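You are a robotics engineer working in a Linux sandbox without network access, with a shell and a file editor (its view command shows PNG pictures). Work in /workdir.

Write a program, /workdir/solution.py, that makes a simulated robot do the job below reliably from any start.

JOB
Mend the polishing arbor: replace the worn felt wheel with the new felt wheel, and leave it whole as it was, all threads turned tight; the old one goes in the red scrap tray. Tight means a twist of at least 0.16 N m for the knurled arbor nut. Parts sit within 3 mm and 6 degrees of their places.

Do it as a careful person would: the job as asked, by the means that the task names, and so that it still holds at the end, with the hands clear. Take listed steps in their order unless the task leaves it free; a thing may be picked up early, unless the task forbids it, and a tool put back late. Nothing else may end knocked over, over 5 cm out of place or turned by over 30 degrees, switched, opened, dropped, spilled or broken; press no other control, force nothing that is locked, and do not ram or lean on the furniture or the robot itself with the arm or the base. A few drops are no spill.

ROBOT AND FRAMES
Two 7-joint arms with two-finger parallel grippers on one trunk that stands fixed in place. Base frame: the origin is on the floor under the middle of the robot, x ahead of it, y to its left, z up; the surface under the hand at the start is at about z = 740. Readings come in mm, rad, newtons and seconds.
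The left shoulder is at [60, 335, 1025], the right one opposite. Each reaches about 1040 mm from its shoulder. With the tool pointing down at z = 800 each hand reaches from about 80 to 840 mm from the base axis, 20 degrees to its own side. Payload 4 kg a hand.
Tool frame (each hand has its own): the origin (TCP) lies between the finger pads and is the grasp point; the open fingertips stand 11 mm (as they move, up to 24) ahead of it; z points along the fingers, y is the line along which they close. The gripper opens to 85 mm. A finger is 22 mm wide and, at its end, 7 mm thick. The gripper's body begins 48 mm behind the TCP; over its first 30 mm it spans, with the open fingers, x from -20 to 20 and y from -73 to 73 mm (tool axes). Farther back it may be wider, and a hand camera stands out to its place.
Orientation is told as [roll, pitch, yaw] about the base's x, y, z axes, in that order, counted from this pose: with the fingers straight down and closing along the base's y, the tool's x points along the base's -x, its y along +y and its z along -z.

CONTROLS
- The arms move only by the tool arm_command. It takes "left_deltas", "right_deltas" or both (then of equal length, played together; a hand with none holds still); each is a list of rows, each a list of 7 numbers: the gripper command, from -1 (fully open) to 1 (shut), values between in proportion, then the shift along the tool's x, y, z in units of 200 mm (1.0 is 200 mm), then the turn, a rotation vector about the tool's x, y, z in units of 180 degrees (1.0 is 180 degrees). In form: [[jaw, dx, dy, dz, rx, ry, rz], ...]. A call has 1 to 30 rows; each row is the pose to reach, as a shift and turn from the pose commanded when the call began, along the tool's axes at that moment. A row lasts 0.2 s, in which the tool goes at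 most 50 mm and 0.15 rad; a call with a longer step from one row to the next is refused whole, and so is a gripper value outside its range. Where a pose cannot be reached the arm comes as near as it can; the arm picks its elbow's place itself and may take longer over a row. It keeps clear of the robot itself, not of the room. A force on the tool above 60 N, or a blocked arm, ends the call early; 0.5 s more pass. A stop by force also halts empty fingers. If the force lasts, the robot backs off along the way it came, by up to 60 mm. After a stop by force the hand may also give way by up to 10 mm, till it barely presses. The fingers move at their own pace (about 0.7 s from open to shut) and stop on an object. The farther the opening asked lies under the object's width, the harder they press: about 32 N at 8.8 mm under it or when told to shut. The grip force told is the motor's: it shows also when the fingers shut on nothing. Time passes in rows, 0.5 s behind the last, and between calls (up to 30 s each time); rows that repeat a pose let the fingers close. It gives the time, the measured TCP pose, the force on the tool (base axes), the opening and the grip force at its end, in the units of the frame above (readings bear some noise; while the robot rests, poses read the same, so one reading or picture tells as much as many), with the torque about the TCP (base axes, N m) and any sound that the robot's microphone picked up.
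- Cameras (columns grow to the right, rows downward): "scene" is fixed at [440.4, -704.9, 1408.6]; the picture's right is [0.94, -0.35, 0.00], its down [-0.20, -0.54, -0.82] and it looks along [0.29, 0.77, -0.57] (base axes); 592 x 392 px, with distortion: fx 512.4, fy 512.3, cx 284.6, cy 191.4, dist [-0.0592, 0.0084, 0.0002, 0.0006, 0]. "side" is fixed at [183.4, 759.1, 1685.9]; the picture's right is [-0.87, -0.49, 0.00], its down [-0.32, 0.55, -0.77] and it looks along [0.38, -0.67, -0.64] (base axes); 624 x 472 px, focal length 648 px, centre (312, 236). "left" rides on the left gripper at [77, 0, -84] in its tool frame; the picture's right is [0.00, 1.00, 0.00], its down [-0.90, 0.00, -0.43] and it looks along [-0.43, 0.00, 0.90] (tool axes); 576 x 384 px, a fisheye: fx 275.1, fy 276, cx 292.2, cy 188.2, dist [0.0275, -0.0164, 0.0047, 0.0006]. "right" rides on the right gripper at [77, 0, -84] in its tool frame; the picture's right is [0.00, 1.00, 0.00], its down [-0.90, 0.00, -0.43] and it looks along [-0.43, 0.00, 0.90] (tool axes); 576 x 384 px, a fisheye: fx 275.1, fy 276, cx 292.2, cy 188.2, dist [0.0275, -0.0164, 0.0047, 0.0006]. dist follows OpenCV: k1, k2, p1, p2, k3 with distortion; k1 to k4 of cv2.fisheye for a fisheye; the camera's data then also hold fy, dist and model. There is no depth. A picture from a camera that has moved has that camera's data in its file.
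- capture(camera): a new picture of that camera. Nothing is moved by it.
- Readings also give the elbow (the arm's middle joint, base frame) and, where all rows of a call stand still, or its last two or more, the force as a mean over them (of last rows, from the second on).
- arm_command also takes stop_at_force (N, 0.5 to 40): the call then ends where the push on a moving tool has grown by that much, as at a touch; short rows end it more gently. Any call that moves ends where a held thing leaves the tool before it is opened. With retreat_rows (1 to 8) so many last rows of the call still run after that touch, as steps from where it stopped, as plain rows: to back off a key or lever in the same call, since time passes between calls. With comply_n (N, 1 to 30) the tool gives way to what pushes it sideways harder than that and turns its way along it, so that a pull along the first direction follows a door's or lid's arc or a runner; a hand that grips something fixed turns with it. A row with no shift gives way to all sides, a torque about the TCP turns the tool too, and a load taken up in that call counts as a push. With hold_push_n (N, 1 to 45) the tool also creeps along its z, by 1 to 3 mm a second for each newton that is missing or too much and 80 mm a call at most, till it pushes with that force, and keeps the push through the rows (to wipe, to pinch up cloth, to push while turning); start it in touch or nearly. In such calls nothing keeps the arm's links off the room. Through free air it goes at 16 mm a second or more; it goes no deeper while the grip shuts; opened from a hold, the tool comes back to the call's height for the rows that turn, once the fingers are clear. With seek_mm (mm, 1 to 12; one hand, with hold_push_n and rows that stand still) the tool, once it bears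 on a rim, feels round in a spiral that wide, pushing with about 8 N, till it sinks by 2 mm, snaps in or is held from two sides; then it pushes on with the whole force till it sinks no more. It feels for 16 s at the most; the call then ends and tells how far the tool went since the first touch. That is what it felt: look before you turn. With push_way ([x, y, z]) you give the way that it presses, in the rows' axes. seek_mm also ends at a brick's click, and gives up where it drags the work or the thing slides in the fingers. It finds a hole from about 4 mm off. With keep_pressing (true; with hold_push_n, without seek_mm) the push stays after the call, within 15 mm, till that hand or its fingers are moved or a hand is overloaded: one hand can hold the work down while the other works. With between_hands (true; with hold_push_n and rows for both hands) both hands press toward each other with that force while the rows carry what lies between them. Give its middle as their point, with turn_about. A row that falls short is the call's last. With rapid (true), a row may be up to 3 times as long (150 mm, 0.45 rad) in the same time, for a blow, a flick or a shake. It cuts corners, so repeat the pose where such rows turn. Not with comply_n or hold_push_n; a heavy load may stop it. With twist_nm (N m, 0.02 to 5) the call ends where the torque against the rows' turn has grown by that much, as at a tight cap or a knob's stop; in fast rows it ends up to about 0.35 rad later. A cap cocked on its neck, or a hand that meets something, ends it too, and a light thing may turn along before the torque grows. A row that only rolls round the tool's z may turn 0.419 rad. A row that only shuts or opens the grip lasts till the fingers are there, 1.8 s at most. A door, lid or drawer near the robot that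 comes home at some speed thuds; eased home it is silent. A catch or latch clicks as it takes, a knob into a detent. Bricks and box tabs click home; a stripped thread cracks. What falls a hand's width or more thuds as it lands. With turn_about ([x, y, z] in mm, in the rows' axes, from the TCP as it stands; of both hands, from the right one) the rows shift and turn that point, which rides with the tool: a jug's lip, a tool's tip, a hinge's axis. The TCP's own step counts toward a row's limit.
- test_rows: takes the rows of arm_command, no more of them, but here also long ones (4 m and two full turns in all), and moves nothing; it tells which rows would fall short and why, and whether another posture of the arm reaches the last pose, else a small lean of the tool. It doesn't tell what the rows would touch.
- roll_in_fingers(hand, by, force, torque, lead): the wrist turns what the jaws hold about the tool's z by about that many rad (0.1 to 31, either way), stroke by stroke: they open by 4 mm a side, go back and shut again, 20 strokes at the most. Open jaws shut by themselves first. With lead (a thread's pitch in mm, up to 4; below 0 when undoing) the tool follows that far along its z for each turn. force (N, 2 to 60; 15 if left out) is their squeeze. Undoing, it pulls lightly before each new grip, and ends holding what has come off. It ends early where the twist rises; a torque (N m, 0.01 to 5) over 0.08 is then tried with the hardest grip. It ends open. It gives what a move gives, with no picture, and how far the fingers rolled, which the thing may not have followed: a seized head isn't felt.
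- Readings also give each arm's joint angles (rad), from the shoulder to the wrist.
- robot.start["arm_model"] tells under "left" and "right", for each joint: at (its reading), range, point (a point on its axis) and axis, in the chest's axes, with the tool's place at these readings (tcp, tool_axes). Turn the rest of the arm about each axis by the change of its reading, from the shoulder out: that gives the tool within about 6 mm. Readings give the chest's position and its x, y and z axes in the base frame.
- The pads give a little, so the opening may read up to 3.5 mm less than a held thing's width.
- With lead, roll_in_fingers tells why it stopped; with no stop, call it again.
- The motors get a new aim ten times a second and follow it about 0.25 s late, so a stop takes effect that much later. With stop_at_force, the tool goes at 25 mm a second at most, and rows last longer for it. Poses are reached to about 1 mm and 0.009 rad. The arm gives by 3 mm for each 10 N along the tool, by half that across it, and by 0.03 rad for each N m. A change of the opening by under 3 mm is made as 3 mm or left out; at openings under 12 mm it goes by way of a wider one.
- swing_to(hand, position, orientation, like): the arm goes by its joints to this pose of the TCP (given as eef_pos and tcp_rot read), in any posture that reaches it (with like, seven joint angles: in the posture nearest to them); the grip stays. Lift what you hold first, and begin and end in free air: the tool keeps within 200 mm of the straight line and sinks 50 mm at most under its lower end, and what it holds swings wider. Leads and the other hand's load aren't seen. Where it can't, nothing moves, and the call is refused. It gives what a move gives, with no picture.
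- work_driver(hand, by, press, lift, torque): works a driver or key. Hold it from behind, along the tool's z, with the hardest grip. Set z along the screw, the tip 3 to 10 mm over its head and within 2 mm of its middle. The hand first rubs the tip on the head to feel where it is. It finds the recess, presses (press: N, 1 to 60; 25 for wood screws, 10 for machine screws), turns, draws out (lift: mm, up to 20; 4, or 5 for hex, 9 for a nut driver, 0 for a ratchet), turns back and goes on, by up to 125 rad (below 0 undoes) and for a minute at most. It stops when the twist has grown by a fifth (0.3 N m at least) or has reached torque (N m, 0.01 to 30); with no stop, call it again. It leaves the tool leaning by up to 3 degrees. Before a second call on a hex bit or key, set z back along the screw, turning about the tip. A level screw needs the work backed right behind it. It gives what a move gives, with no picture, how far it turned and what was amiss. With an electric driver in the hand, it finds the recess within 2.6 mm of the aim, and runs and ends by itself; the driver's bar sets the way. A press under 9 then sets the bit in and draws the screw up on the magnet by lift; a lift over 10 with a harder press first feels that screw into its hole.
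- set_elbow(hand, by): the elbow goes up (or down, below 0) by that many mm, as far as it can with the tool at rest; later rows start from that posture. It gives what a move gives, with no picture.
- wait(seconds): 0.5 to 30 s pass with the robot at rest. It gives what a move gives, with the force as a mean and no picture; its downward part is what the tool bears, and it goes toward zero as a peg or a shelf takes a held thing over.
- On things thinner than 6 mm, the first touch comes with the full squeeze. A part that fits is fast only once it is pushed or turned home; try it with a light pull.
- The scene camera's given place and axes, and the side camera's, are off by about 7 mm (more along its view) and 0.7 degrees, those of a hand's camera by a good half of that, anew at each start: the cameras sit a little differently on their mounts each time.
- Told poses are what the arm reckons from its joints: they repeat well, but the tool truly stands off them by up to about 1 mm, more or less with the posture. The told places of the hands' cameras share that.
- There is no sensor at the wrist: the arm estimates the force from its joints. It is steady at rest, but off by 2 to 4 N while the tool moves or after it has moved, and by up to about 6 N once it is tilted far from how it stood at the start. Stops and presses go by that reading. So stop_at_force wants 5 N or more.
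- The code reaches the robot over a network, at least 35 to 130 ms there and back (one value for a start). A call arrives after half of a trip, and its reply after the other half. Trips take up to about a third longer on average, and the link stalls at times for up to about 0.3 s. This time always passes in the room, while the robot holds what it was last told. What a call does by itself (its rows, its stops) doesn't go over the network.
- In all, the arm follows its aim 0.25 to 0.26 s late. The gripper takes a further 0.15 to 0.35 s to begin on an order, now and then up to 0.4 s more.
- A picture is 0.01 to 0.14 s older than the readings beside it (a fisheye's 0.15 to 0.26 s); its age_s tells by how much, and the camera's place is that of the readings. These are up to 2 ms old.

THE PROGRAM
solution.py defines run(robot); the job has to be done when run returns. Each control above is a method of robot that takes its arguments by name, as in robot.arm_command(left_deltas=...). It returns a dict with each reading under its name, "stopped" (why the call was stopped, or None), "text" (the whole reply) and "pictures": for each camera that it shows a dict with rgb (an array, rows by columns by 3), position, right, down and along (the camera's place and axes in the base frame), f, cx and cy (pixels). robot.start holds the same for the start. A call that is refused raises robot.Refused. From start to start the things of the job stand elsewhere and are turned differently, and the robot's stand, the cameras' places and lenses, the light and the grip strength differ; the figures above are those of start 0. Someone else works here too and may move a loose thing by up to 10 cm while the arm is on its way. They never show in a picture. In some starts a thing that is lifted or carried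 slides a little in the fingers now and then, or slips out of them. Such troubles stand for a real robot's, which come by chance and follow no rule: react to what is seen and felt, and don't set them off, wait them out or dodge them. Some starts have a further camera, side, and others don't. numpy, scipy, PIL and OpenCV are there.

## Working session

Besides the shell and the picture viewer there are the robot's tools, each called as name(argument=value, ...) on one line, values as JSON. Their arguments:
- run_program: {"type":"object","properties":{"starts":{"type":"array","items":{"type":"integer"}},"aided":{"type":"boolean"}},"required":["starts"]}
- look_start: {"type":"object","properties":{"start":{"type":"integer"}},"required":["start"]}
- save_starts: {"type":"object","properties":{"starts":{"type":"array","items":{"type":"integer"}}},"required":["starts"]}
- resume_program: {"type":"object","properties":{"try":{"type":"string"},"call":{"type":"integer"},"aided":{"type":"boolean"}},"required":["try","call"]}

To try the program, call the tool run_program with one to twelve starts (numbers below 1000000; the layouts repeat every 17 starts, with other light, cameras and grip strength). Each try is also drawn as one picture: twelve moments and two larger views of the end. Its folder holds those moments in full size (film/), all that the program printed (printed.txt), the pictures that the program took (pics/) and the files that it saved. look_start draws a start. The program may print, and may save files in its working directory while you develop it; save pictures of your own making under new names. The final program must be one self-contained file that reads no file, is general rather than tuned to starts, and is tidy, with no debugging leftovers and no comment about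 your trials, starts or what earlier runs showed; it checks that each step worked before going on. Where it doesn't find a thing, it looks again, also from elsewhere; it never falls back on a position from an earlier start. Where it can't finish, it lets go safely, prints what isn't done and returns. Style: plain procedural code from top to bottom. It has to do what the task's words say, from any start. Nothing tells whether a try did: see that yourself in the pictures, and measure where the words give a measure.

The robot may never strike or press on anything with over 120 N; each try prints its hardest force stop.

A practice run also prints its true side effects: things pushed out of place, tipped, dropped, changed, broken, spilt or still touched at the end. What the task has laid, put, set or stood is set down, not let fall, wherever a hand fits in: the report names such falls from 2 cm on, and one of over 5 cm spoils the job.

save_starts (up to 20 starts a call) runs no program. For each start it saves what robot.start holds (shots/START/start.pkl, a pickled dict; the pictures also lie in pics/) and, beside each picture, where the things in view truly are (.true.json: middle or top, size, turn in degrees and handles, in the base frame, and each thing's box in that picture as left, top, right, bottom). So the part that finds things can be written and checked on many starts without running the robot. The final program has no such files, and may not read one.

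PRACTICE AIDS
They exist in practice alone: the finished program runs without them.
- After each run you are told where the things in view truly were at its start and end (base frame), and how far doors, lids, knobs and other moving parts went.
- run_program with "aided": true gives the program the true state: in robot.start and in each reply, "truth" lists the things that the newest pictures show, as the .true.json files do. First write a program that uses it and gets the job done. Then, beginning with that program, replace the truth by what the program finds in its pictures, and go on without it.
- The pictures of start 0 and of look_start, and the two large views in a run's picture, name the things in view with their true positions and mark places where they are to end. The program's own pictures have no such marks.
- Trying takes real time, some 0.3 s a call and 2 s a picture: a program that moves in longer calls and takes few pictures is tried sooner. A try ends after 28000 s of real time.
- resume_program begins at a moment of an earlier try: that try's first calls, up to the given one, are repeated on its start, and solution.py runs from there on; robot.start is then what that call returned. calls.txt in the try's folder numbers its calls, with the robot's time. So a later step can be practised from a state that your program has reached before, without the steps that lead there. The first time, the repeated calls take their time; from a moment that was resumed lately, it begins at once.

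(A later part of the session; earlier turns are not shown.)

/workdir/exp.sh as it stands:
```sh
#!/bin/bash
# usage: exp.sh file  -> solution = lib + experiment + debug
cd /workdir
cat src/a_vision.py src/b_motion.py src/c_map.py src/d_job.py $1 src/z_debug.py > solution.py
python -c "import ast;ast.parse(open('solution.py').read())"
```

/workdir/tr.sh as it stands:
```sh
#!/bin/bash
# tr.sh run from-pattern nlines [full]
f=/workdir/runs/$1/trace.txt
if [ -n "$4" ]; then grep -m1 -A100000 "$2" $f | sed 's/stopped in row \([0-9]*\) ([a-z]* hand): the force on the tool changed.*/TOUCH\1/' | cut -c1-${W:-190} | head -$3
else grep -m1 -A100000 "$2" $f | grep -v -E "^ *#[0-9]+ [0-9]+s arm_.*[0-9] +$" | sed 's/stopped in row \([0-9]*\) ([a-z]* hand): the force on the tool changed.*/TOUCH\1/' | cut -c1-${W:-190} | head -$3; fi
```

```bash
cd /workdir; ./exp.sh e2.py
```

```text
(no output)
```

run_program(starts=[6,7,9,10,11,5,12,13,14,16], aided=true)

```text
start 6: the program ran to its end; ended at 546 s after 185 calls; force stops 0; side effects: none; picture: runs/017_start6/film.png
truly, at the start (base frame, mm): sisal wheel middle [650.0, -150.0, 806.0], turned -90.0 degrees; new felt wheel middle [616.0, -353.0, 747.0], turned 32.0 degrees; cotton wheel middle [650.0, -150.0, 854.0], turned -90.0 degrees; arbor flange middle [650.0, -150.0, 865.0], turned -90.0 degrees; knurled arbor nut middle [650.0, -150.0, 879.0], turned -90.0 degrees; worn felt wheel middle [650.0, -150.0, 830.0], turned -90.0 degrees; red scrap tray top [690.0, 100.0, 744.0], turned -90.0 degrees; steel test ball middle [574.0, 235.0, 752.0], turned -63.0 degrees; odds tin middle [574.0, 235.0, 749.0], turned -63.0 degrees; scrap tray middle [690.0, 100.0, 755.0], turned -90.0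 degrees
truly, at the end (base frame, mm): 
Stopped: the spacer is nowhere to be seen. Not done: take the worn wheel off; put the worn wheel in the tray; fit the new wheel; fit the spacer; fit the cotton wheel; fit the flange; fit the nut; tighten the nut.

start 7: the program ran to its end; ended at 1239 s after 491 calls; force stops 0; side effects: none; picture: runs/017_start7/film.png
truly, at the start (base frame, mm): sisal wheel middle [700.0, -100.0, 806.0], turned -90.0 degrees; new felt wheel middle [600.0, -270.0, 747.0], turned 0.0 degrees; cotton wheel middle [700.0, -100.0, 854.0], turned -90.0 degrees; arbor flange middle [700.0, -100.0, 865.0], turned -90.0 degrees; knurled arbor nut middle [700.0, -100.0, 879.0], turned -90.0 degrees; worn felt wheel middle [700.0, -100.0, 830.0], turned -90.0 degrees; red scrap tray top [740.0, 150.0, 744.0], turned -90.0 degrees; scrap tray middle [740.0, 150.0, 755.0], turned -90.0 degrees
truly, at the end (base frame, mm): arbor flange middle [700.0, -100.0, 794.0], turned -90.0 degrees; sisal wheel middle [700.0, -100.0, 806.0], turned -90.0 degrees; arbor spacer middle [700.0, -100.0, 818.0], turned -90.0 degrees; new felt wheel middle [700.0, -100.0, 830.0], turned 156.0 degrees; arbor spacer middle [700.0, -100.0, 842.0], turned 42.0 degrees; cotton wheel middle [700.0, -100.0, 854.0], turned -90.0 degrees; arbor flange middle [700.0, -100.0, 865.0], turned -90.0 degrees; knurled arbor nut middle [700.0, -100.0, 879.0], turned -14.0 degrees; worn felt wheel middle [738.0, 148.0, 751.0], turned -11.0 degrees; red scrap tray top [740.0, 150.0, 744.0], turned -90.0 degrees
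The arbor is mended and the worn wheel is in the scrap tray.

start 9: the program ran to its end; ended at 1358 s after 543 calls; force stops 0; side effects: none; picture: runs/017_start9/film.png
truly, at the start (base frame, mm): sisal wheel middle [650.0, -100.0, 806.0], turned -90.0 degrees; new felt wheel middle [523.0, -76.0, 747.0], turned -158.0 degrees; cotton wheel middle [650.0, -100.0, 854.0], turned -90.0 degrees; arbor flange middle [650.0, -100.0, 865.0], turned -90.0 degrees; knurled arbor nut middle [650.0, -100.0, 879.0], turned -90.0 degrees; worn felt wheel middle [650.0, -100.0, 830.0], turned -90.0 degrees; red scrap tray top [690.0, 150.0, 744.0], turned -90.0 degrees
truly, at the end (base frame, mm): arbor flange middle [650.0, -100.0, 794.0], turned -90.0 degrees; sisal wheel middle [650.0, -100.0, 806.0], turned -90.0 degrees; arbor spacer middle [650.0, -100.0, 818.0], turned -90.0 degrees; new felt wheel middle [650.0, -100.0, 830.0], turned -159.0 degrees; arbor spacer middle [650.0, -100.0, 842.0], turned -90.0 degrees; cotton wheel middle [650.0, -100.0, 854.0], turned 12.0 degrees; arbor flange middle [650.0, -100.0, 865.0], turned -86.0 degrees; knurled arbor nut middle [650.0, -100.0, 879.0], turned 31.0 degrees; worn felt wheel middle [690.0, 149.0, 751.0], turned -147.0 degrees; red scrap tray top [690.0, 150.0, 744.0], turned -90.0 degrees; steel test ball middle [524.0, 260.0, 752.0], turned -76.0 degrees; odds tin middle [524.0, 260.0, 749.0], turned -76.0 degrees
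The arbor is mended and the worn wheel is in the scrap tray.

start 10: the program ran to its end; ended at 969 s after 395 calls; force stops 0; side effects: wj worn was dropped, not set down; picture: runs/017_start10/film.png
truly, at the start (base frame, mm): sisal wheel middle [700.0, -100.0, 806.0], turned -90.0 degrees; new felt wheel middle [642.0, -220.0, 747.0], turned -133.0 degrees; cotton wheel middle [700.0, -100.0, 854.0], turned -90.0 degrees; arbor flange middle [700.0, -100.0, 865.0], turned -90.0 degrees; knurled arbor nut middle [700.0, -100.0, 879.0], turned -90.0 degrees; worn felt wheel middle [700.0, -100.0, 830.0], turned -90.0 degrees; red scrap tray top [740.0, 150.0, 744.0], turned -90.0 degrees; steel test ball middle [580.0, 291.0, 752.0], turned -63.0 degrees; odds tin middle [580.0, 291.0, 749.0], turned -63.0 degrees
truly, at the end (base frame, mm): sisal wheel middle [700.0, -100.0, 806.0], turned -90.0 degrees; arbor spacer middle [700.0, -100.0, 818.0], turned -90.0 degrees; new felt wheel middle [642.0, -220.0, 747.0], turned -133.0 degrees; arbor spacer middle [550.0, -170.0, 745.0], turned -90.0 degrees; cotton wheel middle [726.0, -282.0, 747.0], turned -90.0 degrees; arbor flange middle [598.0, 6.0, 744.0], turned -90.0 degrees; knurled arbor nut middle [582.0, -90.0, 748.0], turned -12.0 degrees; worn felt wheel middle [718.0, 116.0, 751.0], turned 100.0 degrees; red scrap tray top [741.0, 159.0, 744.0], turned -91.0 degrees; steel test ball middle [580.0, 291.0, 752.0], turned -63.0 degrees; odds tin middle [580.0, 291.0, 749.0], turned -63.0 degrees
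Stopped: the worn wheel does not get into the tray. Not done: put the worn wheel in the tray; fit the new wheel; fit the spacer; fit the cotton wheel; fit the flange; fit the nut; tighten the nut.

start 11: the program ran to its end; ended at 455 s after 119 calls; force stops 0; side effects: wj arbor nut on the floor; picture: runs/017_start11/film.png
truly, at the start (base frame, mm): sisal wheel middle [700.0, -150.0, 806.0], turned -90.0 degrees; new felt wheel middle [697.0, -273.0, 747.0], turned -60.0 degrees; cotton wheel middle [700.0, -150.0, 854.0], turned -90.0 degrees; arbor flange middle [700.0, -150.0, 865.0], turned -90.0 degrees; knurled arbor nut middle [700.0, -150.0, 879.0], turned -90.0 degrees; worn felt wheel middle [700.0, -150.0, 830.0], turned -90.0 degrees; red scrap tray top [740.0, 100.0, 744.0], turned -90.0 degrees
truly, at the end (base frame, mm): arbor flange middle [700.0, -150.0, 794.0], turned -89.0 degrees; sisal wheel middle [700.0, -150.0, 806.0], turned -89.0 degrees; arbor spacer middle [700.0, -150.0, 818.0], turned -89.0 degrees; new felt wheel middle [697.0, -273.0, 747.0], turned -60.0 degrees; arbor spacer middle [700.0, -150.0, 842.0], turned -89.0 degrees; cotton wheel middle [700.0, -150.0, 854.0], turned -89.0 degrees; arbor flange middle [700.0, -150.0, 865.0], turned -89.0 degrees; knurled arbor nut middle [-1008.0, 683.0, 17.0], turned -82.0 degrees; worn felt wheel middle [700.0, -150.0, 830.0], turned -89.0 degrees; red scrap tray top [740.0, 100.0, 744.0], turned -90.0 degrees
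Stopped: the nut is nowhere to be seen. Not done: take the worn wheel off; put the worn wheel in the tray; fit the new wheel; fit the spacer; fit the cotton wheel; fit the flange; fit the nut; tighten the nut.

start 5: the program ran to its end; ended at 822 s after 328 calls; force stops 0; side effects: none; picture: runs/017_start5/film.png
truly, at the start (base frame, mm): sisal wheel middle [550.0, 0.0, 806.0], turned -90.0 degrees; new felt wheel middle [428.0, -193.0, 747.0], turned 44.0 degrees; cotton wheel middle [550.0, 0.0, 854.0], turned -90.0 degrees; arbor flange middle [550.0, 0.0, 865.0], turned -90.0 degrees; knurled arbor nut middle [550.0, 0.0, 879.0], turned -90.0 degrees; worn felt wheel middle [550.0, 0.0, 830.0], turned -90.0 degrees; red scrap tray top [590.0, 250.0, 744.0], turned -90.0 degrees; scrap tray middle [590.0, 250.0, 755.0], turned -90.0 degrees; steel test ball middle [634.0, 378.0, 752.0], turned -102.0 degrees; odds tin middle [634.0, 378.0, 749.0], turned -102.0 degrees
truly, at the end (base frame, mm): sisal wheel middle [550.0, 0.0, 806.0], turned -90.0 degrees; new felt wheel middle [550.0, 0.0, 830.0], turned 47.0 degrees; cotton wheel middle [662.0, -74.0, 747.0], turned -91.0 degrees; arbor flange middle [422.0, 6.0, 744.0], turned -91.0 degrees; knurled arbor nut middle [485.0, 66.0, 748.0], turned -89.0 degrees; worn felt wheel middle [588.0, 251.0, 751.0], turned -92.0 degrees; red scrap tray top [590.0, 250.0, 744.0], turned -90.0 degrees; scrap tray middle [590.0, 250.0, 755.0], turned -90.0 degrees; steel test ball middle [634.0, 378.0, 752.0], turned -102.0 degrees; odds tin middle [634.0, 378.0, 749.0], turned -102.0 degrees
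Stopped: the spacer is nowhere to be seen. Not done: fit the spacer; fit the cotton wheel; fit the flange; fit the nut; tighten the nut.

start 12: the program ran to its end; ended at 499 s after 148 calls; force stops 0; side effects: none; picture: runs/017_start12/film.png
truly, at the start (base frame, mm): sisal wheel middle [650.0, -100.0, 806.0], turned -90.0 degrees; new felt wheel middle [699.0, -232.0, 747.0], turned 46.0 degrees; cotton wheel middle [650.0, -100.0, 854.0], turned -90.0 degrees; arbor flange middle [650.0, -100.0, 865.0], turned -90.0 degrees; knurled arbor nut middle [650.0, -100.0, 879.0], turned -90.0 degrees; worn felt wheel middle [650.0, -100.0, 830.0], turned -90.0 degrees; red scrap tray top [690.0, 150.0, 744.0], turned -90.0 degrees; steel test ball middle [535.0, 274.0, 752.0], turned -62.0 degrees; odds tin middle [535.0, 274.0, 749.0], turned -62.0 degrees; scrap tray middle [690.0, 150.0, 755.0], turned -90.0 degrees
truly, at the end (base frame, mm): arbor flange middle [650.0, -100.0, 794.0], turned -90.0 degrees; sisal wheel middle [650.0, -100.0, 806.0], turned -90.0 degrees; new felt wheel middle [699.0, -232.0, 747.0], turned 46.0 degrees; arbor spacer middle [650.0, -100.0, 842.0], turned -90.0 degrees; cotton wheel middle [650.0, -100.0, 854.0], turned -90.0 degrees; arbor flange middle [82.0, 215.0, 65.0], turned 149.0 degrees; knurled arbor nut middle [566.0, -219.0, 748.0], turned -130.0 degrees; worn felt wheel middle [650.0, -100.0, 830.0], turned -90.0 degrees; red scrap tray top [690.0, 150.0, 744.0], turned -90.0 degrees; steel test ball middle [535.0, 274.0, 752.0], turned -62.0 degrees; odds tin middle [535.0, 274.0, 749.0], turned -62.0 degrees
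Stopped: the flange is nowhere to be seen. Not done: take the worn wheel off; put the worn wheel in the tray; fit the new wheel; fit the spacer; fit the cotton wheel; fit the flange; fit the nut; tighten the nut.

start 13: the program ran to its end; ended at 1765 s after 759 calls; force stops 0; side effects: none; picture: runs/017_start13/film.png
truly, at the start (base frame, mm): sisal wheel middle [650.0, 0.0, 806.0], turned -90.0 degrees; new felt wheel middle [511.0, -136.0, 747.0], turned -137.0 degrees; cotton wheel middle [650.0, 0.0, 854.0], turned -90.0 degrees; arbor flange middle [650.0, 0.0, 865.0], turned -90.0 degrees; knurled arbor nut middle [650.0, 0.0, 879.0], turned -90.0 degrees; worn felt wheel middle [650.0, 0.0, 830.0], turned -90.0 degrees; red scrap tray top [690.0, 250.0, 744.0], turned -90.0 degrees
truly, at the end (base frame, mm): arbor flange middle [650.0, 0.0, 794.0], turned -90.0 degrees; sisal wheel middle [650.0, 0.0, 806.0], turned -90.0 degrees; arbor spacer middle [650.0, 0.0, 818.0], turned -90.0 degrees; new felt wheel middle [650.0, 0.0, 830.0], turned -137.0 degrees; arbor spacer middle [650.0, 0.0, 842.0], turned 7.0 degrees; cotton wheel middle [650.0, 0.0, 854.0], turned -91.0 degrees; arbor flange middle [650.0, 0.0, 865.0], turned -77.0 degrees; knurled arbor nut middle [650.0, 0.0, 879.0], turned 43.0 degrees; worn felt wheel middle [694.0, 237.0, 751.0], turned -44.0 degrees; red scrap tray top [697.0, 238.0, 744.0], turned -102.0 degrees
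The arbor is mended and the worn wheel is in the scrap tray.

start 14: the program ran to its end; ended at 1738 s after 776 calls; force stops 0; side effects: none; picture: runs/017_start14/film.png
truly, at the start (base frame, mm): sisal wheel middle [600.0, -50.0, 806.0], turned -90.0 degrees; new felt wheel middle [615.0, -284.0, 747.0], turned -68.0 degrees; cotton wheel middle [600.0, -50.0, 854.0], turned -90.0 degrees; arbor flange middle [600.0, -50.0, 865.0], turned -90.0 degrees; knurled arbor nut middle [600.0, -50.0, 879.0], turned -90.0 degrees; worn felt wheel middle [600.0, -50.0, 830.0], turned -90.0 degrees; red scrap tray top [640.0, 200.0, 744.0], turned -90.0 degrees; scrap tray middle [640.0, 200.0, 755.0], turned -90.0 degrees
truly, at the end (base frame, mm): arbor flange middle [600.0, -50.0, 794.0], turned -90.0 degrees; sisal wheel middle [600.0, -50.0, 806.0], turned -89.0 degrees; new felt wheel middle [600.0, -50.0, 830.0], turned -49.0 degrees; arbor spacer middle [600.0, -50.0, 842.0], turned 63.0 degrees; cotton wheel middle [600.0, -50.0, 854.0], turned -97.0 degrees; arbor flange middle [600.0, -50.0, 865.0], turned -89.0 degrees; knurled arbor nut middle [600.0, -50.0, 879.0], turned -29.0 degrees; worn felt wheel middle [638.0, 200.0, 751.0], turned -54.0 degrees; red scrap tray top [640.0, 200.0, 744.0], turned -90.0 degrees; steel test ball middle [680.0, 341.0, 752.0], turned -83.0 degrees; odds tin middle [680.0, 341.0, 749.0], turned -83.0 degrees; scrap tray middle [640.0, 200.0, 755.0], turned -90.0 degrees
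The arbor is mended and the worn wheel is in the scrap tray.

start 16: the program ran to its end; ended at 1423 s after 606 calls; force stops 0; side effects: wj worn was dropped, not set down; picture: runs/017_start16/film.png
truly, at the start (base frame, mm): sisal wheel middle [550.0, -100.0, 806.0], turned -90.0 degrees; new felt wheel middle [462.0, -287.0, 747.0], turned 137.0 degrees; cotton wheel middle [550.0, -100.0, 854.0], turned -90.0 degrees; arbor flange middle [550.0, -100.0, 865.0], turned -90.0 degrees; knurled arbor nut middle [550.0, -100.0, 879.0], turned -90.0 degrees; worn felt wheel middle [550.0, -100.0, 830.0], turned -90.0 degrees; red scrap tray top [590.0, 150.0, 744.0], turned -90.0 degrees; steel test ball middle [542.0, 269.0, 752.0], turned -81.0 degrees; scrap tray middle [590.0, 150.0, 755.0], turned -90.0 degrees; odds tin middle [542.0, 269.0, 749.0], turned -81.0 degrees; leaflet middle [773.0, -202.0, 873.0], turned -91.0 degrees
truly, at the end (base frame, mm): arbor flange middle [550.0, -100.0, 794.0], turned -90.0 degrees; sisal wheel middle [550.0, -100.0, 806.0], turned -90.0 degrees; arbor spacer middle [550.0, -100.0, 818.0], turned -90.0 degrees; new felt wheel middle [550.0, -100.0, 830.0], turned 137.0 degrees; arbor spacer middle [550.0, -100.0, 842.0], turned -86.0 degrees; cotton wheel middle [550.0, -100.0, 854.0], turned -90.0 degrees; arbor flange middle [550.0, -100.0, 865.0], turned -99.0 degrees; knurled arbor nut middle [550.0, -100.0, 879.0], turned -11.0 degrees; worn felt wheel middle [588.0, 147.0, 751.0], turned 145.0 degrees; red scrap tray top [590.0, 146.0, 744.0], turned -90.0 degrees; steel test ball middle [542.0, 269.0, 752.0], turned -81.0 degrees; odds tin middle [542.0, 269.0, 749.0], turned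 -81.0 degrees; scrap tray middle [590.0, 146.0, 755.0], turned -90.0 degrees
The arbor is mended and the worn wheel is in the scrap tray.
```

```bash
cd /workdir; python drops.py 017 1500
```

```text
017_start5 [550, 0] DROP:nut#76 set_down=F DROP:spacer#122 set_down=F |worn @-16,-138,747/t0 p @-90,-86,747/t0 p @38,251,751/t0 |new  |spac @91,50,745/t0 DROP:spacer#236 p @168,-17,745/t180 @168,-18,745/t180 DROP:spacer#262 set_down=F p @24,-132,745/t180 DROP:spacer#286 p @-389,-32,60/t90 Stopped: the spacer is nowhere to be seen. Not done: fit the
017_start6 [650, -150] DROP:nut#81 set_down=F DROP:flange#105 set_down=F DROP:cotton#125 set_down=F DROP:spacer#146 set_down=F Stopped: the spacer is nowhere to be seen. Not done: take th
017_start7 [700, -100] DROP:nut#82 set_down=F DROP:spacer#130 set_down=F DROP:worn#150 set_down=F |worn p p @-213,10,747/t180 @38,248,751/t180 |new  grip=F p @-96,-109,747/t0 DROP:new#266 p @-43,-76,754/t16 LAY#276 L(0.84 -44,-73,754/t16) p @-117,-151,747/t0 |spac @-168,-68,745/t180 DROP:spacer#347 p @-111,159,745/t0 |cott |flan @-116,40,745/t0 |nut @-69,-38,749/t0 The arbor is mended and the worn wheel is in the scrap tray.
017_start9 [650, -100] DROP:nut#84 set_down=F DROP:cotton#127 set_down=F DROP:worn#161 set_down=F |worn LAY#174 L(0.60 -22,61,747/t0) p @-147,188,747/t0 p @-147,189,747/t0 @40,249,751/t0 |new  |spac |cott DROP:cotton#318 p @-40,57,757/t180 LAY#330 L(0.83 -40,57,757/t0) DROP:cotton#359 set_down=F p LAY#364 L(0.83 -63,86,747/t0) DROP:cotton#389 set_down=F p @-16,63,757/t180 LAY#397 L(0.74 -16,63,756/t0) DROP:cotton#426 set_down=F p @-81,125,747/t180 |flan @-4,-134,745/t0 |nut @-147,46,749/t0 The arbor is mended and the worn wheel is in the scrap tray.
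017_start10 [700, -100] |worn @-198,58,747/t0 p @-198,59,747/t0 DROP:worn#189 p @-173,99,747/t0 @-173,100,747/t0 DROP:worn#208 p @28,249,751/t0 LAY#212 L(0.44 27,248,750/t8) p @-118,250,747/t0 DROP:worn#255 p @17,214,751/t0 LAY#259 L(0.61 17,214,755/t24) grip=F p LAY#279 L(0.61 17,214,754/t23) grip=F p LAY#300 L(0.61 17,214,754/t24) grip=F p @18,216,751/t0 LAY#322 L(0.34 18,215,749/t11) grip=F p LAY#340 L(0.31 18,215,750/t11) SLIP#355 grip=F p LAY#358 L(0.29 18,215,750/t11) grip=F p LAY#378 L(0.32 18,215,749/t8) SLIP#393 grip=F Stopped: the worn wheel does not get into the tray. Not done
017_start11 [700, -150] DROP:nut#81 set_down=F Stopped: the nut is nowhere to be seen. Not done: take the w
017_start12 [650, -100] DROP:nut#83 set_down=F DROP:flange#109 set_down=F Stopped: the flange is nowhere to be seen. Not done: take th
017_start13 [650, 0] DROP:nut#89 set_down=F DROP:flange#113 set_down=F DROP:spacer#153 set_down=F L(0.44 -128,79,755/t85) |worn @-212,6,747/t0 p DROP:worn#235 p @-63,36,768/t90 L(0.52 -61,34,765/t87) LAY#256 L(0.58 -61,35,765/t87) roll p @-180,183,747/t180 DROP:worn#311 p @-47,216,747/t180 LAY#315 L(0.64 -46,215,746/t0) grip=F p LAY#336 L(0.65 -46,215,746/t0) grip=F p @-47,217,747/t180 LAY#359 L(0.64 -45,216,746/t0) grip=F p LAY#380 L(0.64 -46,216,746/t0) DROP:worn#403 set_down=F p @-85,215,747/t180 DROP:worn#422 p @-40,219,763/t143 LAY#426 L(0.67 -39,218,762/t47) p @-131,229,747/t180 @44,237,751/t180 |new  |spac L(0.67 -128,79,755/t85) LAY#526 L(0.75 -128,79,754/t87) roll p @-196,-107,745/t180 |cott |flan @-91,99,745/t0 |nut p LAY#636 L(0.89 13,-177,748/t18) roll roll p @12,-218,748/t0 @12,-218,749/t0 The arbor is mended and the worn wheel is in the scrap tray.
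017_start14 [600, -50] DROP:cotton#110 set_down=F DROP:spacer#139 set_down=F DROP:worn#160 set_down=F |worn LAY#173 L(0.40 -56,18,760/t39) p @-115,136,747/t0 p @38,250,751/t0 |new  @15,-235,747/t0 DROP:new#274 p @-319,-342,768/t90 L(0.59 -320,-343,767/t88) LAY#302 L(0.90 -319,-341,768/t89) roll grip=F roll_over=F p @-197,-308,768/t90 L(0.89 -197,-309,765/t87) LAY#368 L(0.94 -196,-309,766/t88) roll p @-189,-310,747/t180 p LAY#421 L(0.95 -189,-311,745/t0) p @-188,-308,747/t180 |spac p @-98,134,745/t0 |cott LAY#517 L(0.85 -36,57,756/t0) p @-114,135,747/t180 DROP:cotton#567 p @-89,36,759/t152 p LAY#592 L(0.74 -89,35,758/t28) DROP:cotton#617 set_down=F p @-61,101,747/t0 |flan @-114,-71,745/t0 |nut @-115,24,749/t0 DROP:nut#688 p @-104,-107,748/t0 @-104,-107,749/t0 The arbor is mended and the worn wheel is in the scrap tray.
017_start16 [550, -100] DROP:flange#96 set_down=F DROP:worn#147 set_down=F |worn LAY#160 L(0.62 -65,39,758/t11) DROP:worn#187 set_down=F p @-173,94,747/t180 p DROP:worn#229 p @59,219,751/t0 LAY#233 L(0.47 59,218,749/t8) grip=F p @59,217,751/t0 LAY#254 L(0.49 59,217,749/t8) p @-126,249,747/t0 @-126,248,747/t0 DROP:worn#301 p @-81,215,769/t101 L(0.45 -81,215,767/t80) LAY#322 L(0.56 -80,214,766/t80) roll p @-143,231,747/t180 DROP:worn#378 p @-88,228,747/t0 @38,247,751/t0 |new  |spac DROP:spacer#446 p @-99,-56,745/t0 |cott |flan @-23,-113,745/t0 |nut @-114,25,749/t0 The arbor is mended and the worn wheel is in the scrap tray.
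```

```bash
cd /workdir; awk '/#31[1-9] |#32|#33[0-6] /{f=1} f{print} /#336 /{exit}' runs/017_start13/trace.txt | grep -v spot_loose | sed 's/stopped in row \([0-9]*\) ([a-z]* hand): the force on the tool changed.*/TOUCH\1/' | cut -c1-190 | head -60; echo; grep -n "arbor spacer" runs/017_start6/trace.txt | tail -3 | cut -c1-200; grep -n "fit_disc" runs/017_start6/trace.txt | cut -c1-150
```

```text
    #32 capture right 
    spot_part(nut, [646.71, -0.38, 888.0], 30, 888.00) -> [651.64, 2.14, 888.0]
    #33 41s arm_ r [646.4, -0.6, 911.5] [0.0, -0.002, -3.1] F[-0.7, -2.4, -0.7] Tz0.21 o85.1 g0.0   
    #34 capture right 
    spot_part(nut, [646.71, -0.38, 888.0], 30, 888.00) -> [653.49, 0.09, 888.0]
    #35 43s arm_ r [606.9, -20.4, 962.2] [0.0, 0.0, -3.1] F[-1.4, -1.6, -2.6] Tz0.07 o85.1 g0.0   
    #36 capture right 
    spot_part(nut, [646.71, -0.38, 888.0], 30, 888.00) -> [651.9, 0.1, 888.0]
    #37 47s arm_ r [616.4, -40.6, 922.1] [0.005, -0.002, -1.599] F[-1.6, -1.2, -2.1] Tz0.14 o85.1 g0.1   
    #38 capture right 
    spot_part(nut, [646.71, -0.38, 888.0], 30, 888.00) -> [649.37, 2.35, 888.0]
    #39 50s arm_ r [647.1, -0.5, 911.6] [-0.002, 0.005, 0.0] F[-3.1, -1.5, -0.9] Tz0.13 o85.1 g0.1   
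    #40 capture right 
    spot_part(nut, [646.71, -0.38, 888.0], 30, 888.00) -> [646.5, 0.19, 888.0]
  -> [650.06, 0.07, 888.0]
find_part(right, new wheel)
  #41 52s arm_ r [649.4, -0.1, 924.7] [0.006, 0.0, -0.002] F[-1.9, -1.7, -1.8] Tz0.06 o85.1 g0.1   
  #42 capture right 
-> True
find_scrap_tray()
  find_tray() -> None
  find_tray() -> None
  find_tray() -> ([683.0, 244.0, 744.0],-1.57)
-> True
remove(nut, right)
  undo_nut(0.00)
    #43 55s arm_ r [650.2, 0.3, 926.6] [0.002, -0.002, -1.0] F[-1.2, -2.2, -1.3] Tz0.15 o50.4 g0.1   
    #44 56s arm_ r [650.2, 0.6, 916.5] [0.0, -0.002, -0.999] F[-0.9, -1.5, -0.3] Tz0.15 o50.4 g0.0 {'stop_at_force': '14.00'}  
    #45 58s arm_ r [650.1, -1.0, 896.3] [0.0, -0.002, -1.0] F[-2.6, -0.8, 0.1] Tz0.11 o50.4 g0.1 {'stop_at_force': '14.00'}  
    #46 60s arm_ r [650.1, 0.6, 896.2] [-0.002, 0.005, -1.0] F[-2.0, -1.6, -1.3] Tz0.12 o50.4 g0.0 {'stop_at_force': '14.00'}  
    #47 61s arm_ r [649.9, 0.5, 896.3] [-0.002, 0.005, -1.0] F[-2.6, -1.9, -0.9] Tz0.14 o34.0 g26.6   
    #48 63s arm_ r [649.9, 0.5, 896.3] [-0.002, 0.005, -1.0] F[-2.8, -1.7, -1.1] Tz0.13 o34.0 g27.2 {'stop_at_force': '12'} STOP TOUCH7
    #49 65s arm_ r [649.9, 0.5, 896.3] [-0.002, 0.005, -1.0] F[-1.4, -1.4, -1.6] Tz0.06 o49.9 g0.1   
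    roll_nut(-1.00, 0.60)
      #50 106s roll r [650.6, 0.0, 897.8] [-0.012, 0.002, -1.002] F[-1.6, -1.4, -3.3] Tz0.18 o51.3 g0.0 {'by': '-6.28', 'lead': '-1.50', 'force': '30', 'torque': '0.60'}  fingers rolled: -6.
    #51 107s arm_ r [649.5, 0.5, 898.0] [0.0, -0.002, -1.002] F[-1.2, -1.7, -2.9] Tz0.03 o51.3 g0.1 {'stop_at_force': '14.00'}  
    #52 108s arm_ r [650.9, -0.3, 896.7] [-0.002, -0.002, -1.002] F[-1.9, -2.0, -2.3] Tz0.06 o51.3 g0.1 {'stop_at_force': '14.00'}  
    #53 109s arm_ r [649.6, 0.3, 897.9] [0.0, -0.002, -1.002] F[-1.4, -2.1, -2.5] Tz0.04 o51.3 g0.1 {'stop_at_force': '14.00'}  
    #54 110s arm_ r [649.9, -0.2, 898.3] [0.004, 0.007, -0.993] F[-0.1, 0.1, -2.2] Tz0.19 o32.9 g25.4   
    #55 113s arm_ r [650.0, -0.1, 898.3] [0.002, 0.007, -0.995] F[2.1, 0.1, -12.4] Tz0.18 o32.9 g25.4 {'stop_at_force': '12'}  
    #56 115s arm_ r [650.0, -0.1, 898.2] [0.002, 0.007, -0.995] F[-2.2, -1.2, -2.2] Tz0.19 o50.4 g0.1   
    roll_nut(-1.00, 0.60)
      #57 154s roll r [650.7, -0.3, 899.5] [-0.009, 0.005, -0.998] F[-0.5, -1.2, -3.3] Tz0.09 o50.4 g0.1 {'by': '-6.28', 'lead': '-1.50', 'force': '30', 'torque': '0.60'}  fingers rolled: -6
    #58 155s arm_ r [649.9, 0.1, 899.1] [0.003, 0.002, -0.998] F[-1.4, -1.2, -2.7] Tz-0.08 o50.4 g0.0 {'stop_at_force': '14.00'}  
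    #59 157s arm_ r [650.0, 0.2, 899.0] [0.003, 0.002, -0.998] F[-1.2, -1.1, -2.6] Tz-0.06 o32.9 g30.3   
    #60 159s arm_ r [650.0, 0.2, 899.0] [0.003, 0.002, -0.998] F[-2.5, -1.7, -2.6] Tz-0.09 o32.9 g30.9 {'stop_at_force': '12'} STOP TOUCH6
    #61 160s arm_ r [650.0, 0.2, 899.0] [0.003, 0.002, -0.998] F[-1.3, -1.2, -2.9] Tz0.12 o49.9 g0.0   
    roll_nut(-1.00, 0.60)
      #62 199s roll r [650.0, 0.2, 900.7] [0.002, 0.002, -1.004] F[-0.9, -1.1, -1.0] Tz0.22 o49.2 g0.1 {'by': '-6.28', 'lead': '-1.50', 'force': '30', 'torque': '0.60'}  fingers rolled: -6.2
    #63 200s arm_ r [650.0, 0.2, 900.6] [0.002, 0.002, -1.004] F[-0.8, -1.1, -1.1] Tz0.2 o32.9 g25.4   
    #64 202s arm_ r [650.0, 0.2, 900.6] [0.002, 0.002, -1.004] F[-2.1, -1.5, -1.0] Tz0.17 o32.9 g25.0 {'stop_at_force': '12'} STOP TOUCH7
    #65 204s arm_ r [650.0, 0.2, 900.6] [0.002, 0.002, -1.004] F[-1.3, -1.7, -0.6] Tz-0.04 o50.4 g0.2   
    roll_nut(-1.00, 0.60)
      #66 242s roll r [650.8, -0.3, 901.8] [-0.007, 0.007, -1.003] F[-1.8, -0.8, -2.3] Tz-0.01 o49.9 g0.0 {'by': '-6.28', 'lead': '-1.50', 'force': '30', 'torque': '0.60'}  fingers rolled: -
    #67 244s arm_ r [649.9, 0.3, 902.0] [-0.004, -0.002, -1.003] F[-1.6, -1.0, -2.3] Tz0.2 o49.9 g0.0 {'stop_at_force': '14.00'}  
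    #68 245s arm_ r [650.2, 0.5, 902.0] [-0.002, -0.002, -1.003] F[-0.7, -0.3, -2.4] Tz0.15 o32.9 g25.3   
    #69 247s arm_ r [650.2, 0.5, 902.0] [-0.002, -0.002, -1.003] F[-3.4, -1.7, -2.4] Tz0.14 o32.9 g25.0 {'stop_at_force': '12'} STOP TOUCH6
    #70 249s arm_ r [650.2, -0.1, 902.4] [-0.002, -0.002, -1.003] F[-1.9, -1.1, -1.1] Tz0.09 o49.9 g0.0   
    roll_nut(-1.00, 0.60)
      #71 288s roll r [650.2, 0.1, 903.6] [0.002, 0.0, -1.002] F[-1.1, -0.5, -1.6] Tz0.05 o49.9 g0.1 {'by': '-6.28', 'lead': '-1.50', 'force': '30', 'torque': '0.60'}  fingers rolled: -6.283

290:      fit_disc(spacer, [566.0, 264.0, 754.0]) -> (0.22,[566.48, 251.48, 762.23],[-0.34, 0.64, 0.69])
323:      fit_disc(spacer, [568.0, 264.0, 754.0]) -> (0.18,[567.49, 251.34, 763.06],[-0.34, 0.65, 0.68])
324:      fit_disc(spacer, [606.0, 216.0, 754.0]) -> (0.23,[564.08, 251.99, 760.46],[-0.41, 0.67, 0.62])
```

View /workdir/runs/017_start6/film.png

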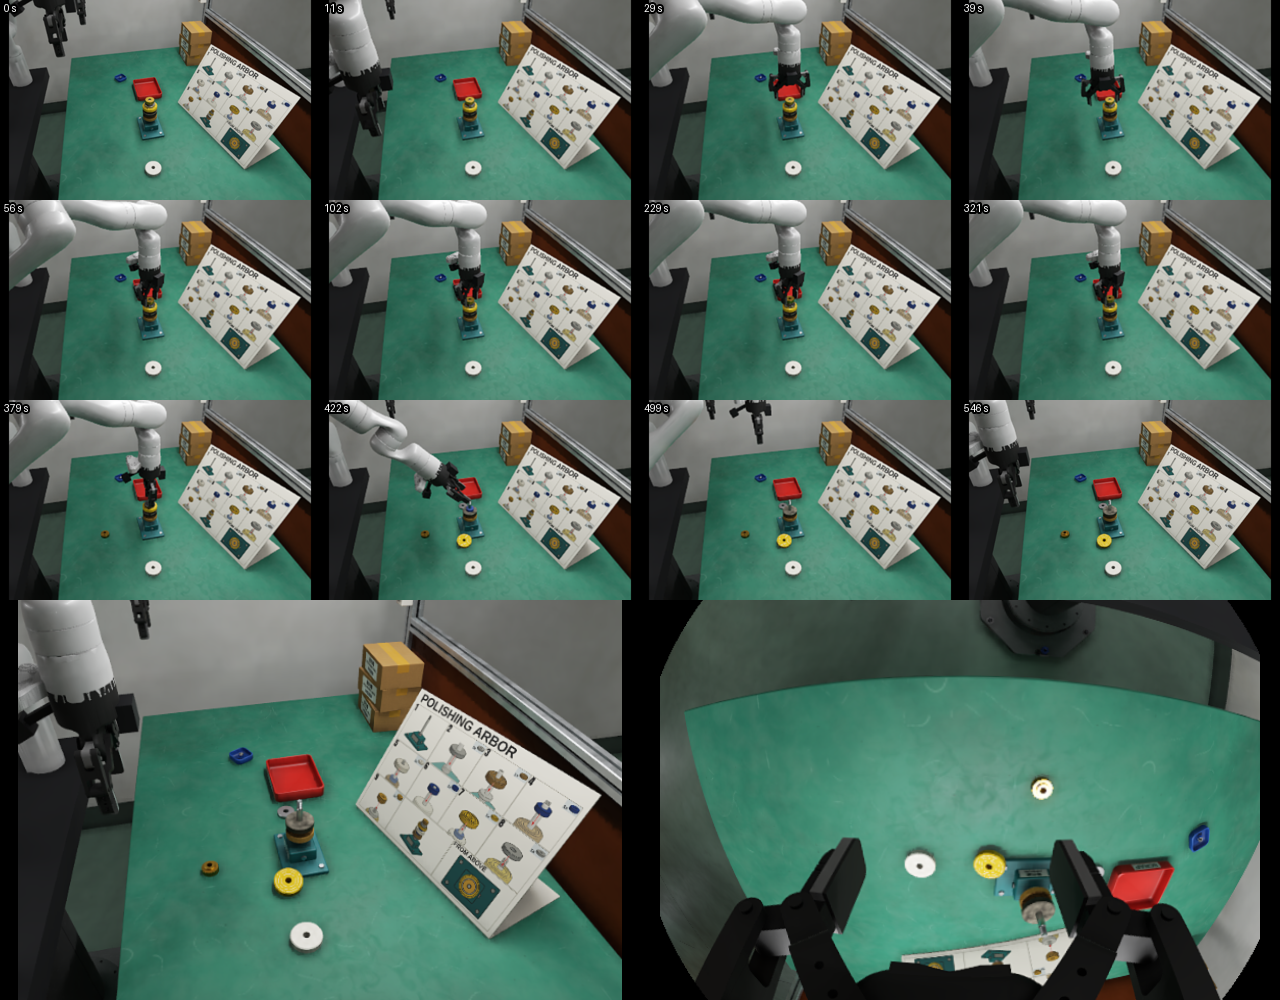

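```bash
cd /workdir; W=175 ./tr.sh 017_start13 "#315 " 200 1 | grep -v "spot_loose\|capture left $\|fit_disc" | head -48; grep -n "find_tray() -> (" runs/017_start13/trace.txt; grep -n "red scrap" runs/017_start13/trace.txt | sed 's/capture.*red scrap/red scrap/' | cut -c1-90
```

```text
      #315 capture left worn felt wheel [603.0, 216.0, 747.0] t180 | red scrap tray [691.0, 250.0, 744.0] tNone | scrap tray [691.0, 250.0, 755.0] t0
    -> False
    lay_flat(worn wheel, left)
      #316 781s arm_ l [602.3, 385.5, 925.3] [-0.002, 0.002, 0.0] F[2.3, -1.0, -1.1] Tz-0.1 o85.1 g0.1   
      #318 783s arm_ l [532.6, 315.2, 924.7] [-0.002, 0.0, 0.0] F[1.0, 0.0, 0.9] Tz-0.04 o85.1 g0.0   
      #320 786s arm_ l [632.7, 215.3, 924.7] [0.005, 0.002, 0.002] F[0.7, 0.9, -0.6] Tz-0.03 o85.1 g0.1   
      #322 788s arm_ l [532.4, 116.0, 925.4] [-0.006, -0.002, 0.003] F[0.0, 0.3, 0.4] Tz-0.02 o85.1 g0.0   
      #324 790s arm_ l [602.6, 45.2, 924.0] [0.005, 0.0, 0.002] F[1.3, 0.6, -1.8] Tz-0.01 o85.1 g0.0   
      locate(worn wheel)
      -> [0.01, -0.02, 1.0]
      plan_grip(worn wheel, left, [0.01, -0.02, 1.0], 7.68) -> (left,[0.0, 0.0, 1.65])
      #326 801s arm_ l [604.1, 216.2, 925.1] [0.002, 0.002, 1.65] F[1.6, -2.3, 0.6] Tz0.0 o74.3 g0.1   
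      #327 807s arm_ l [603.6, 215.0, 800.4] [0.002, 0.002, 1.646] F[1.0, -0.1, -0.5] Tz0.08 o74.3 g0.1 {'stop_at_force': '14.00'}  
      grip(left, worn wheel, [603.41, 215.63, 746.76], [0.0, 0.0, 1.65], 7.68)
        #328 809s arm_ l [603.1, 215.6, 778.8] [0.002, 0.002, 1.646] F[1.8, -0.9, 1.3] Tz-0.02 o74.3 g0.1 {'stop_at_force': '14.00'}  
        #329 810s arm_ l [603.7, 215.4, 761.0] [-0.005, -0.003, 1.655] F[2.0, -2.0, -0.7] Tz0.08 o74.3 g0.1 {'stop_at_force': '8'}  
        #330 816s arm_ l [605.0, 215.2, 762.9] [-0.008, -0.003, 1.658] F[3.4, -1.6, 3.1] Tz0.03 o60.0 g30.6   
        let_go(left, worn wheel)
          #331 818s arm_ l [604.0, 215.9, 760.8] [-0.008, -0.003, 1.658] F[2.1, -2.5, 0.9] Tz0.03 o72.0 g0.0   
          #332 819s arm_ l [604.0, 216.6, 781.6] [-0.01, -0.003, 1.656] F[1.9, 0.0, -0.4] Tz-0.06 o72.0 g0.1   
          #333 820s arm_ l [603.9, 215.4, 924.5] [-0.01, -0.003, 1.658] F[2.0, -0.9, -2.2] Tz-0.19 o72.0 g0.1   
      -> False
      #334 821s arm_ l [604.9, 216.4, 924.4] [-0.008, -0.003, 1.658] F[1.6, -0.9, -1.6] Tz-0.17 o72.0 g0.1   
  pick_up(worn wheel, left)
    find_part(left, worn wheel)
      #335 825s arm_ l [602.9, 214.9, 925.0] [0.002, 0.007, -0.005] F[-0.5, 0.2, -0.1] Tz-0.03 o85.1 g0.0   
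    -> False
    lay_flat(worn wheel, left)
      #337 828s arm_ l [603.3, 385.6, 925.4] [-0.002, -0.003, 0.002] F[0.6, -0.8, -0.3] Tz0.06 o85.1 g0.0   
      #339 830s arm_ l [532.2, 315.3, 924.8] [-0.002, -0.003, 0.002] F[2.5, -0.7, -0.9] Tz0.02 o85.1 g0.0   
      #341 832s arm_ l [633.0, 214.5, 924.2] [0.005, 0.002, -0.004] F[0.9, -0.2, -1.4] Tz0.01 o85.1 g0.1   
      #343 834s arm_ l [532.8, 115.7, 925.2] [-0.002, 0.003, -0.002] F[2.3, -2.1, -0.3] Tz-0.06 o84.9 g0.1   
      #345 836s arm_ l [602.9, 45.0, 925.5] [-0.001, -0.004, 0.007] F[1.6, -1.6, 1.5] Tz-0.04 o85.1 g0.0   
      locate(worn wheel)
      -> [0.03, -0.01, 1.0]
      plan_grip(worn wheel, left, [0.03, -0.01, 1.0], 8.02) -> (left,[0.0, 0.0, 4.65])
      #347 848s arm_ l [604.4, 145.0, 926.1] [0.001, -0.003, 2.737] F[1.6, -0.3, 1.1] Tz0.03 o74.1 g0.1   
      #348 852s arm_ l [604.1, 215.4, 925.2] [0.0, 0.002, -1.635] F[1.3, -1.4, -1.8] Tz0.03 o74.1 g0.0   
      #349 858s arm_ l [603.3, 215.5, 799.7] [0.0, 0.002, -1.637] F[1.5, -2.9, 1.1] Tz0.17 o74.1 g0.1 {'stop_at_force': '14.00'}  
      grip(left, worn wheel, [603.71, 215.34, 746.52], [0.0, 0.0, 4.65], 8.02)
        #350 860s arm_ l [603.5, 215.4, 777.6] [0.0, 0.002, -1.628] F[1.6, 0.4, 0.7] Tz0.18 o74.1 g0.1 {'stop_at_force': '14.00'}  
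        #351 862s arm_ l [604.1, 215.2, 760.7] [0.0, 0.0, -1.637] F[-0.4, -0.5, 1.3] Tz0.09 o74.1 g0.1 {'stop_at_force': '8'}  
        #352 868s arm_ l [605.4, 215.3, 763.2] [0.005, 0.0, -1.635] F[1.4, -1.9, 3.9] Tz-0.01 o58.4 g31.4   
        let_go(left, worn wheel)
          #353 870s arm_ l [605.4, 215.3, 763.2] [0.005, 0.0, -1.635] F[0.6, -2.3, -0.1] Tz-0.04 o72.5 g0.1   
          #354 870s arm_ l [604.3, 215.2, 781.6] [0.0, -0.007, -1.635] F[2.4, -1.9, -0.3] Tz-0.08 o72.5 g0.0   
          #355 872s arm_ l [604.1, 214.5, 924.7] [0.0, -0.007, -1.635] F[3.4, -0.1, -1.3] Tz-0.05 o72.5 g0.0   
      -> False
70:  find_tray() -> ([683.0, 244.0, 744.0],-1.57)
925:      find_tray() -> ([695.1, 237.24, 744.0],1.36)
941:      find_tray() -> ([696.62, 237.58, 744.0],1.36)
5:#4 red scrap tray [690.0, 250.0, 744.0] tNone | scrap tray [690.0, 250.0, 755.0] t0
577:      #315 red scrap tray [691.0, 250.0, 744.0] tNone | scrap tray [691.0, 250.0, 755.
683:      #359 red scrap tray [693.0, 246.0, 744.0] tNone | scrap tray [693.0, 246.0, 755.
735:      #380 red scrap tray [697.0, 238.0, 744.0] tNone | scrap tray [697.0, 238.0, 755.
```

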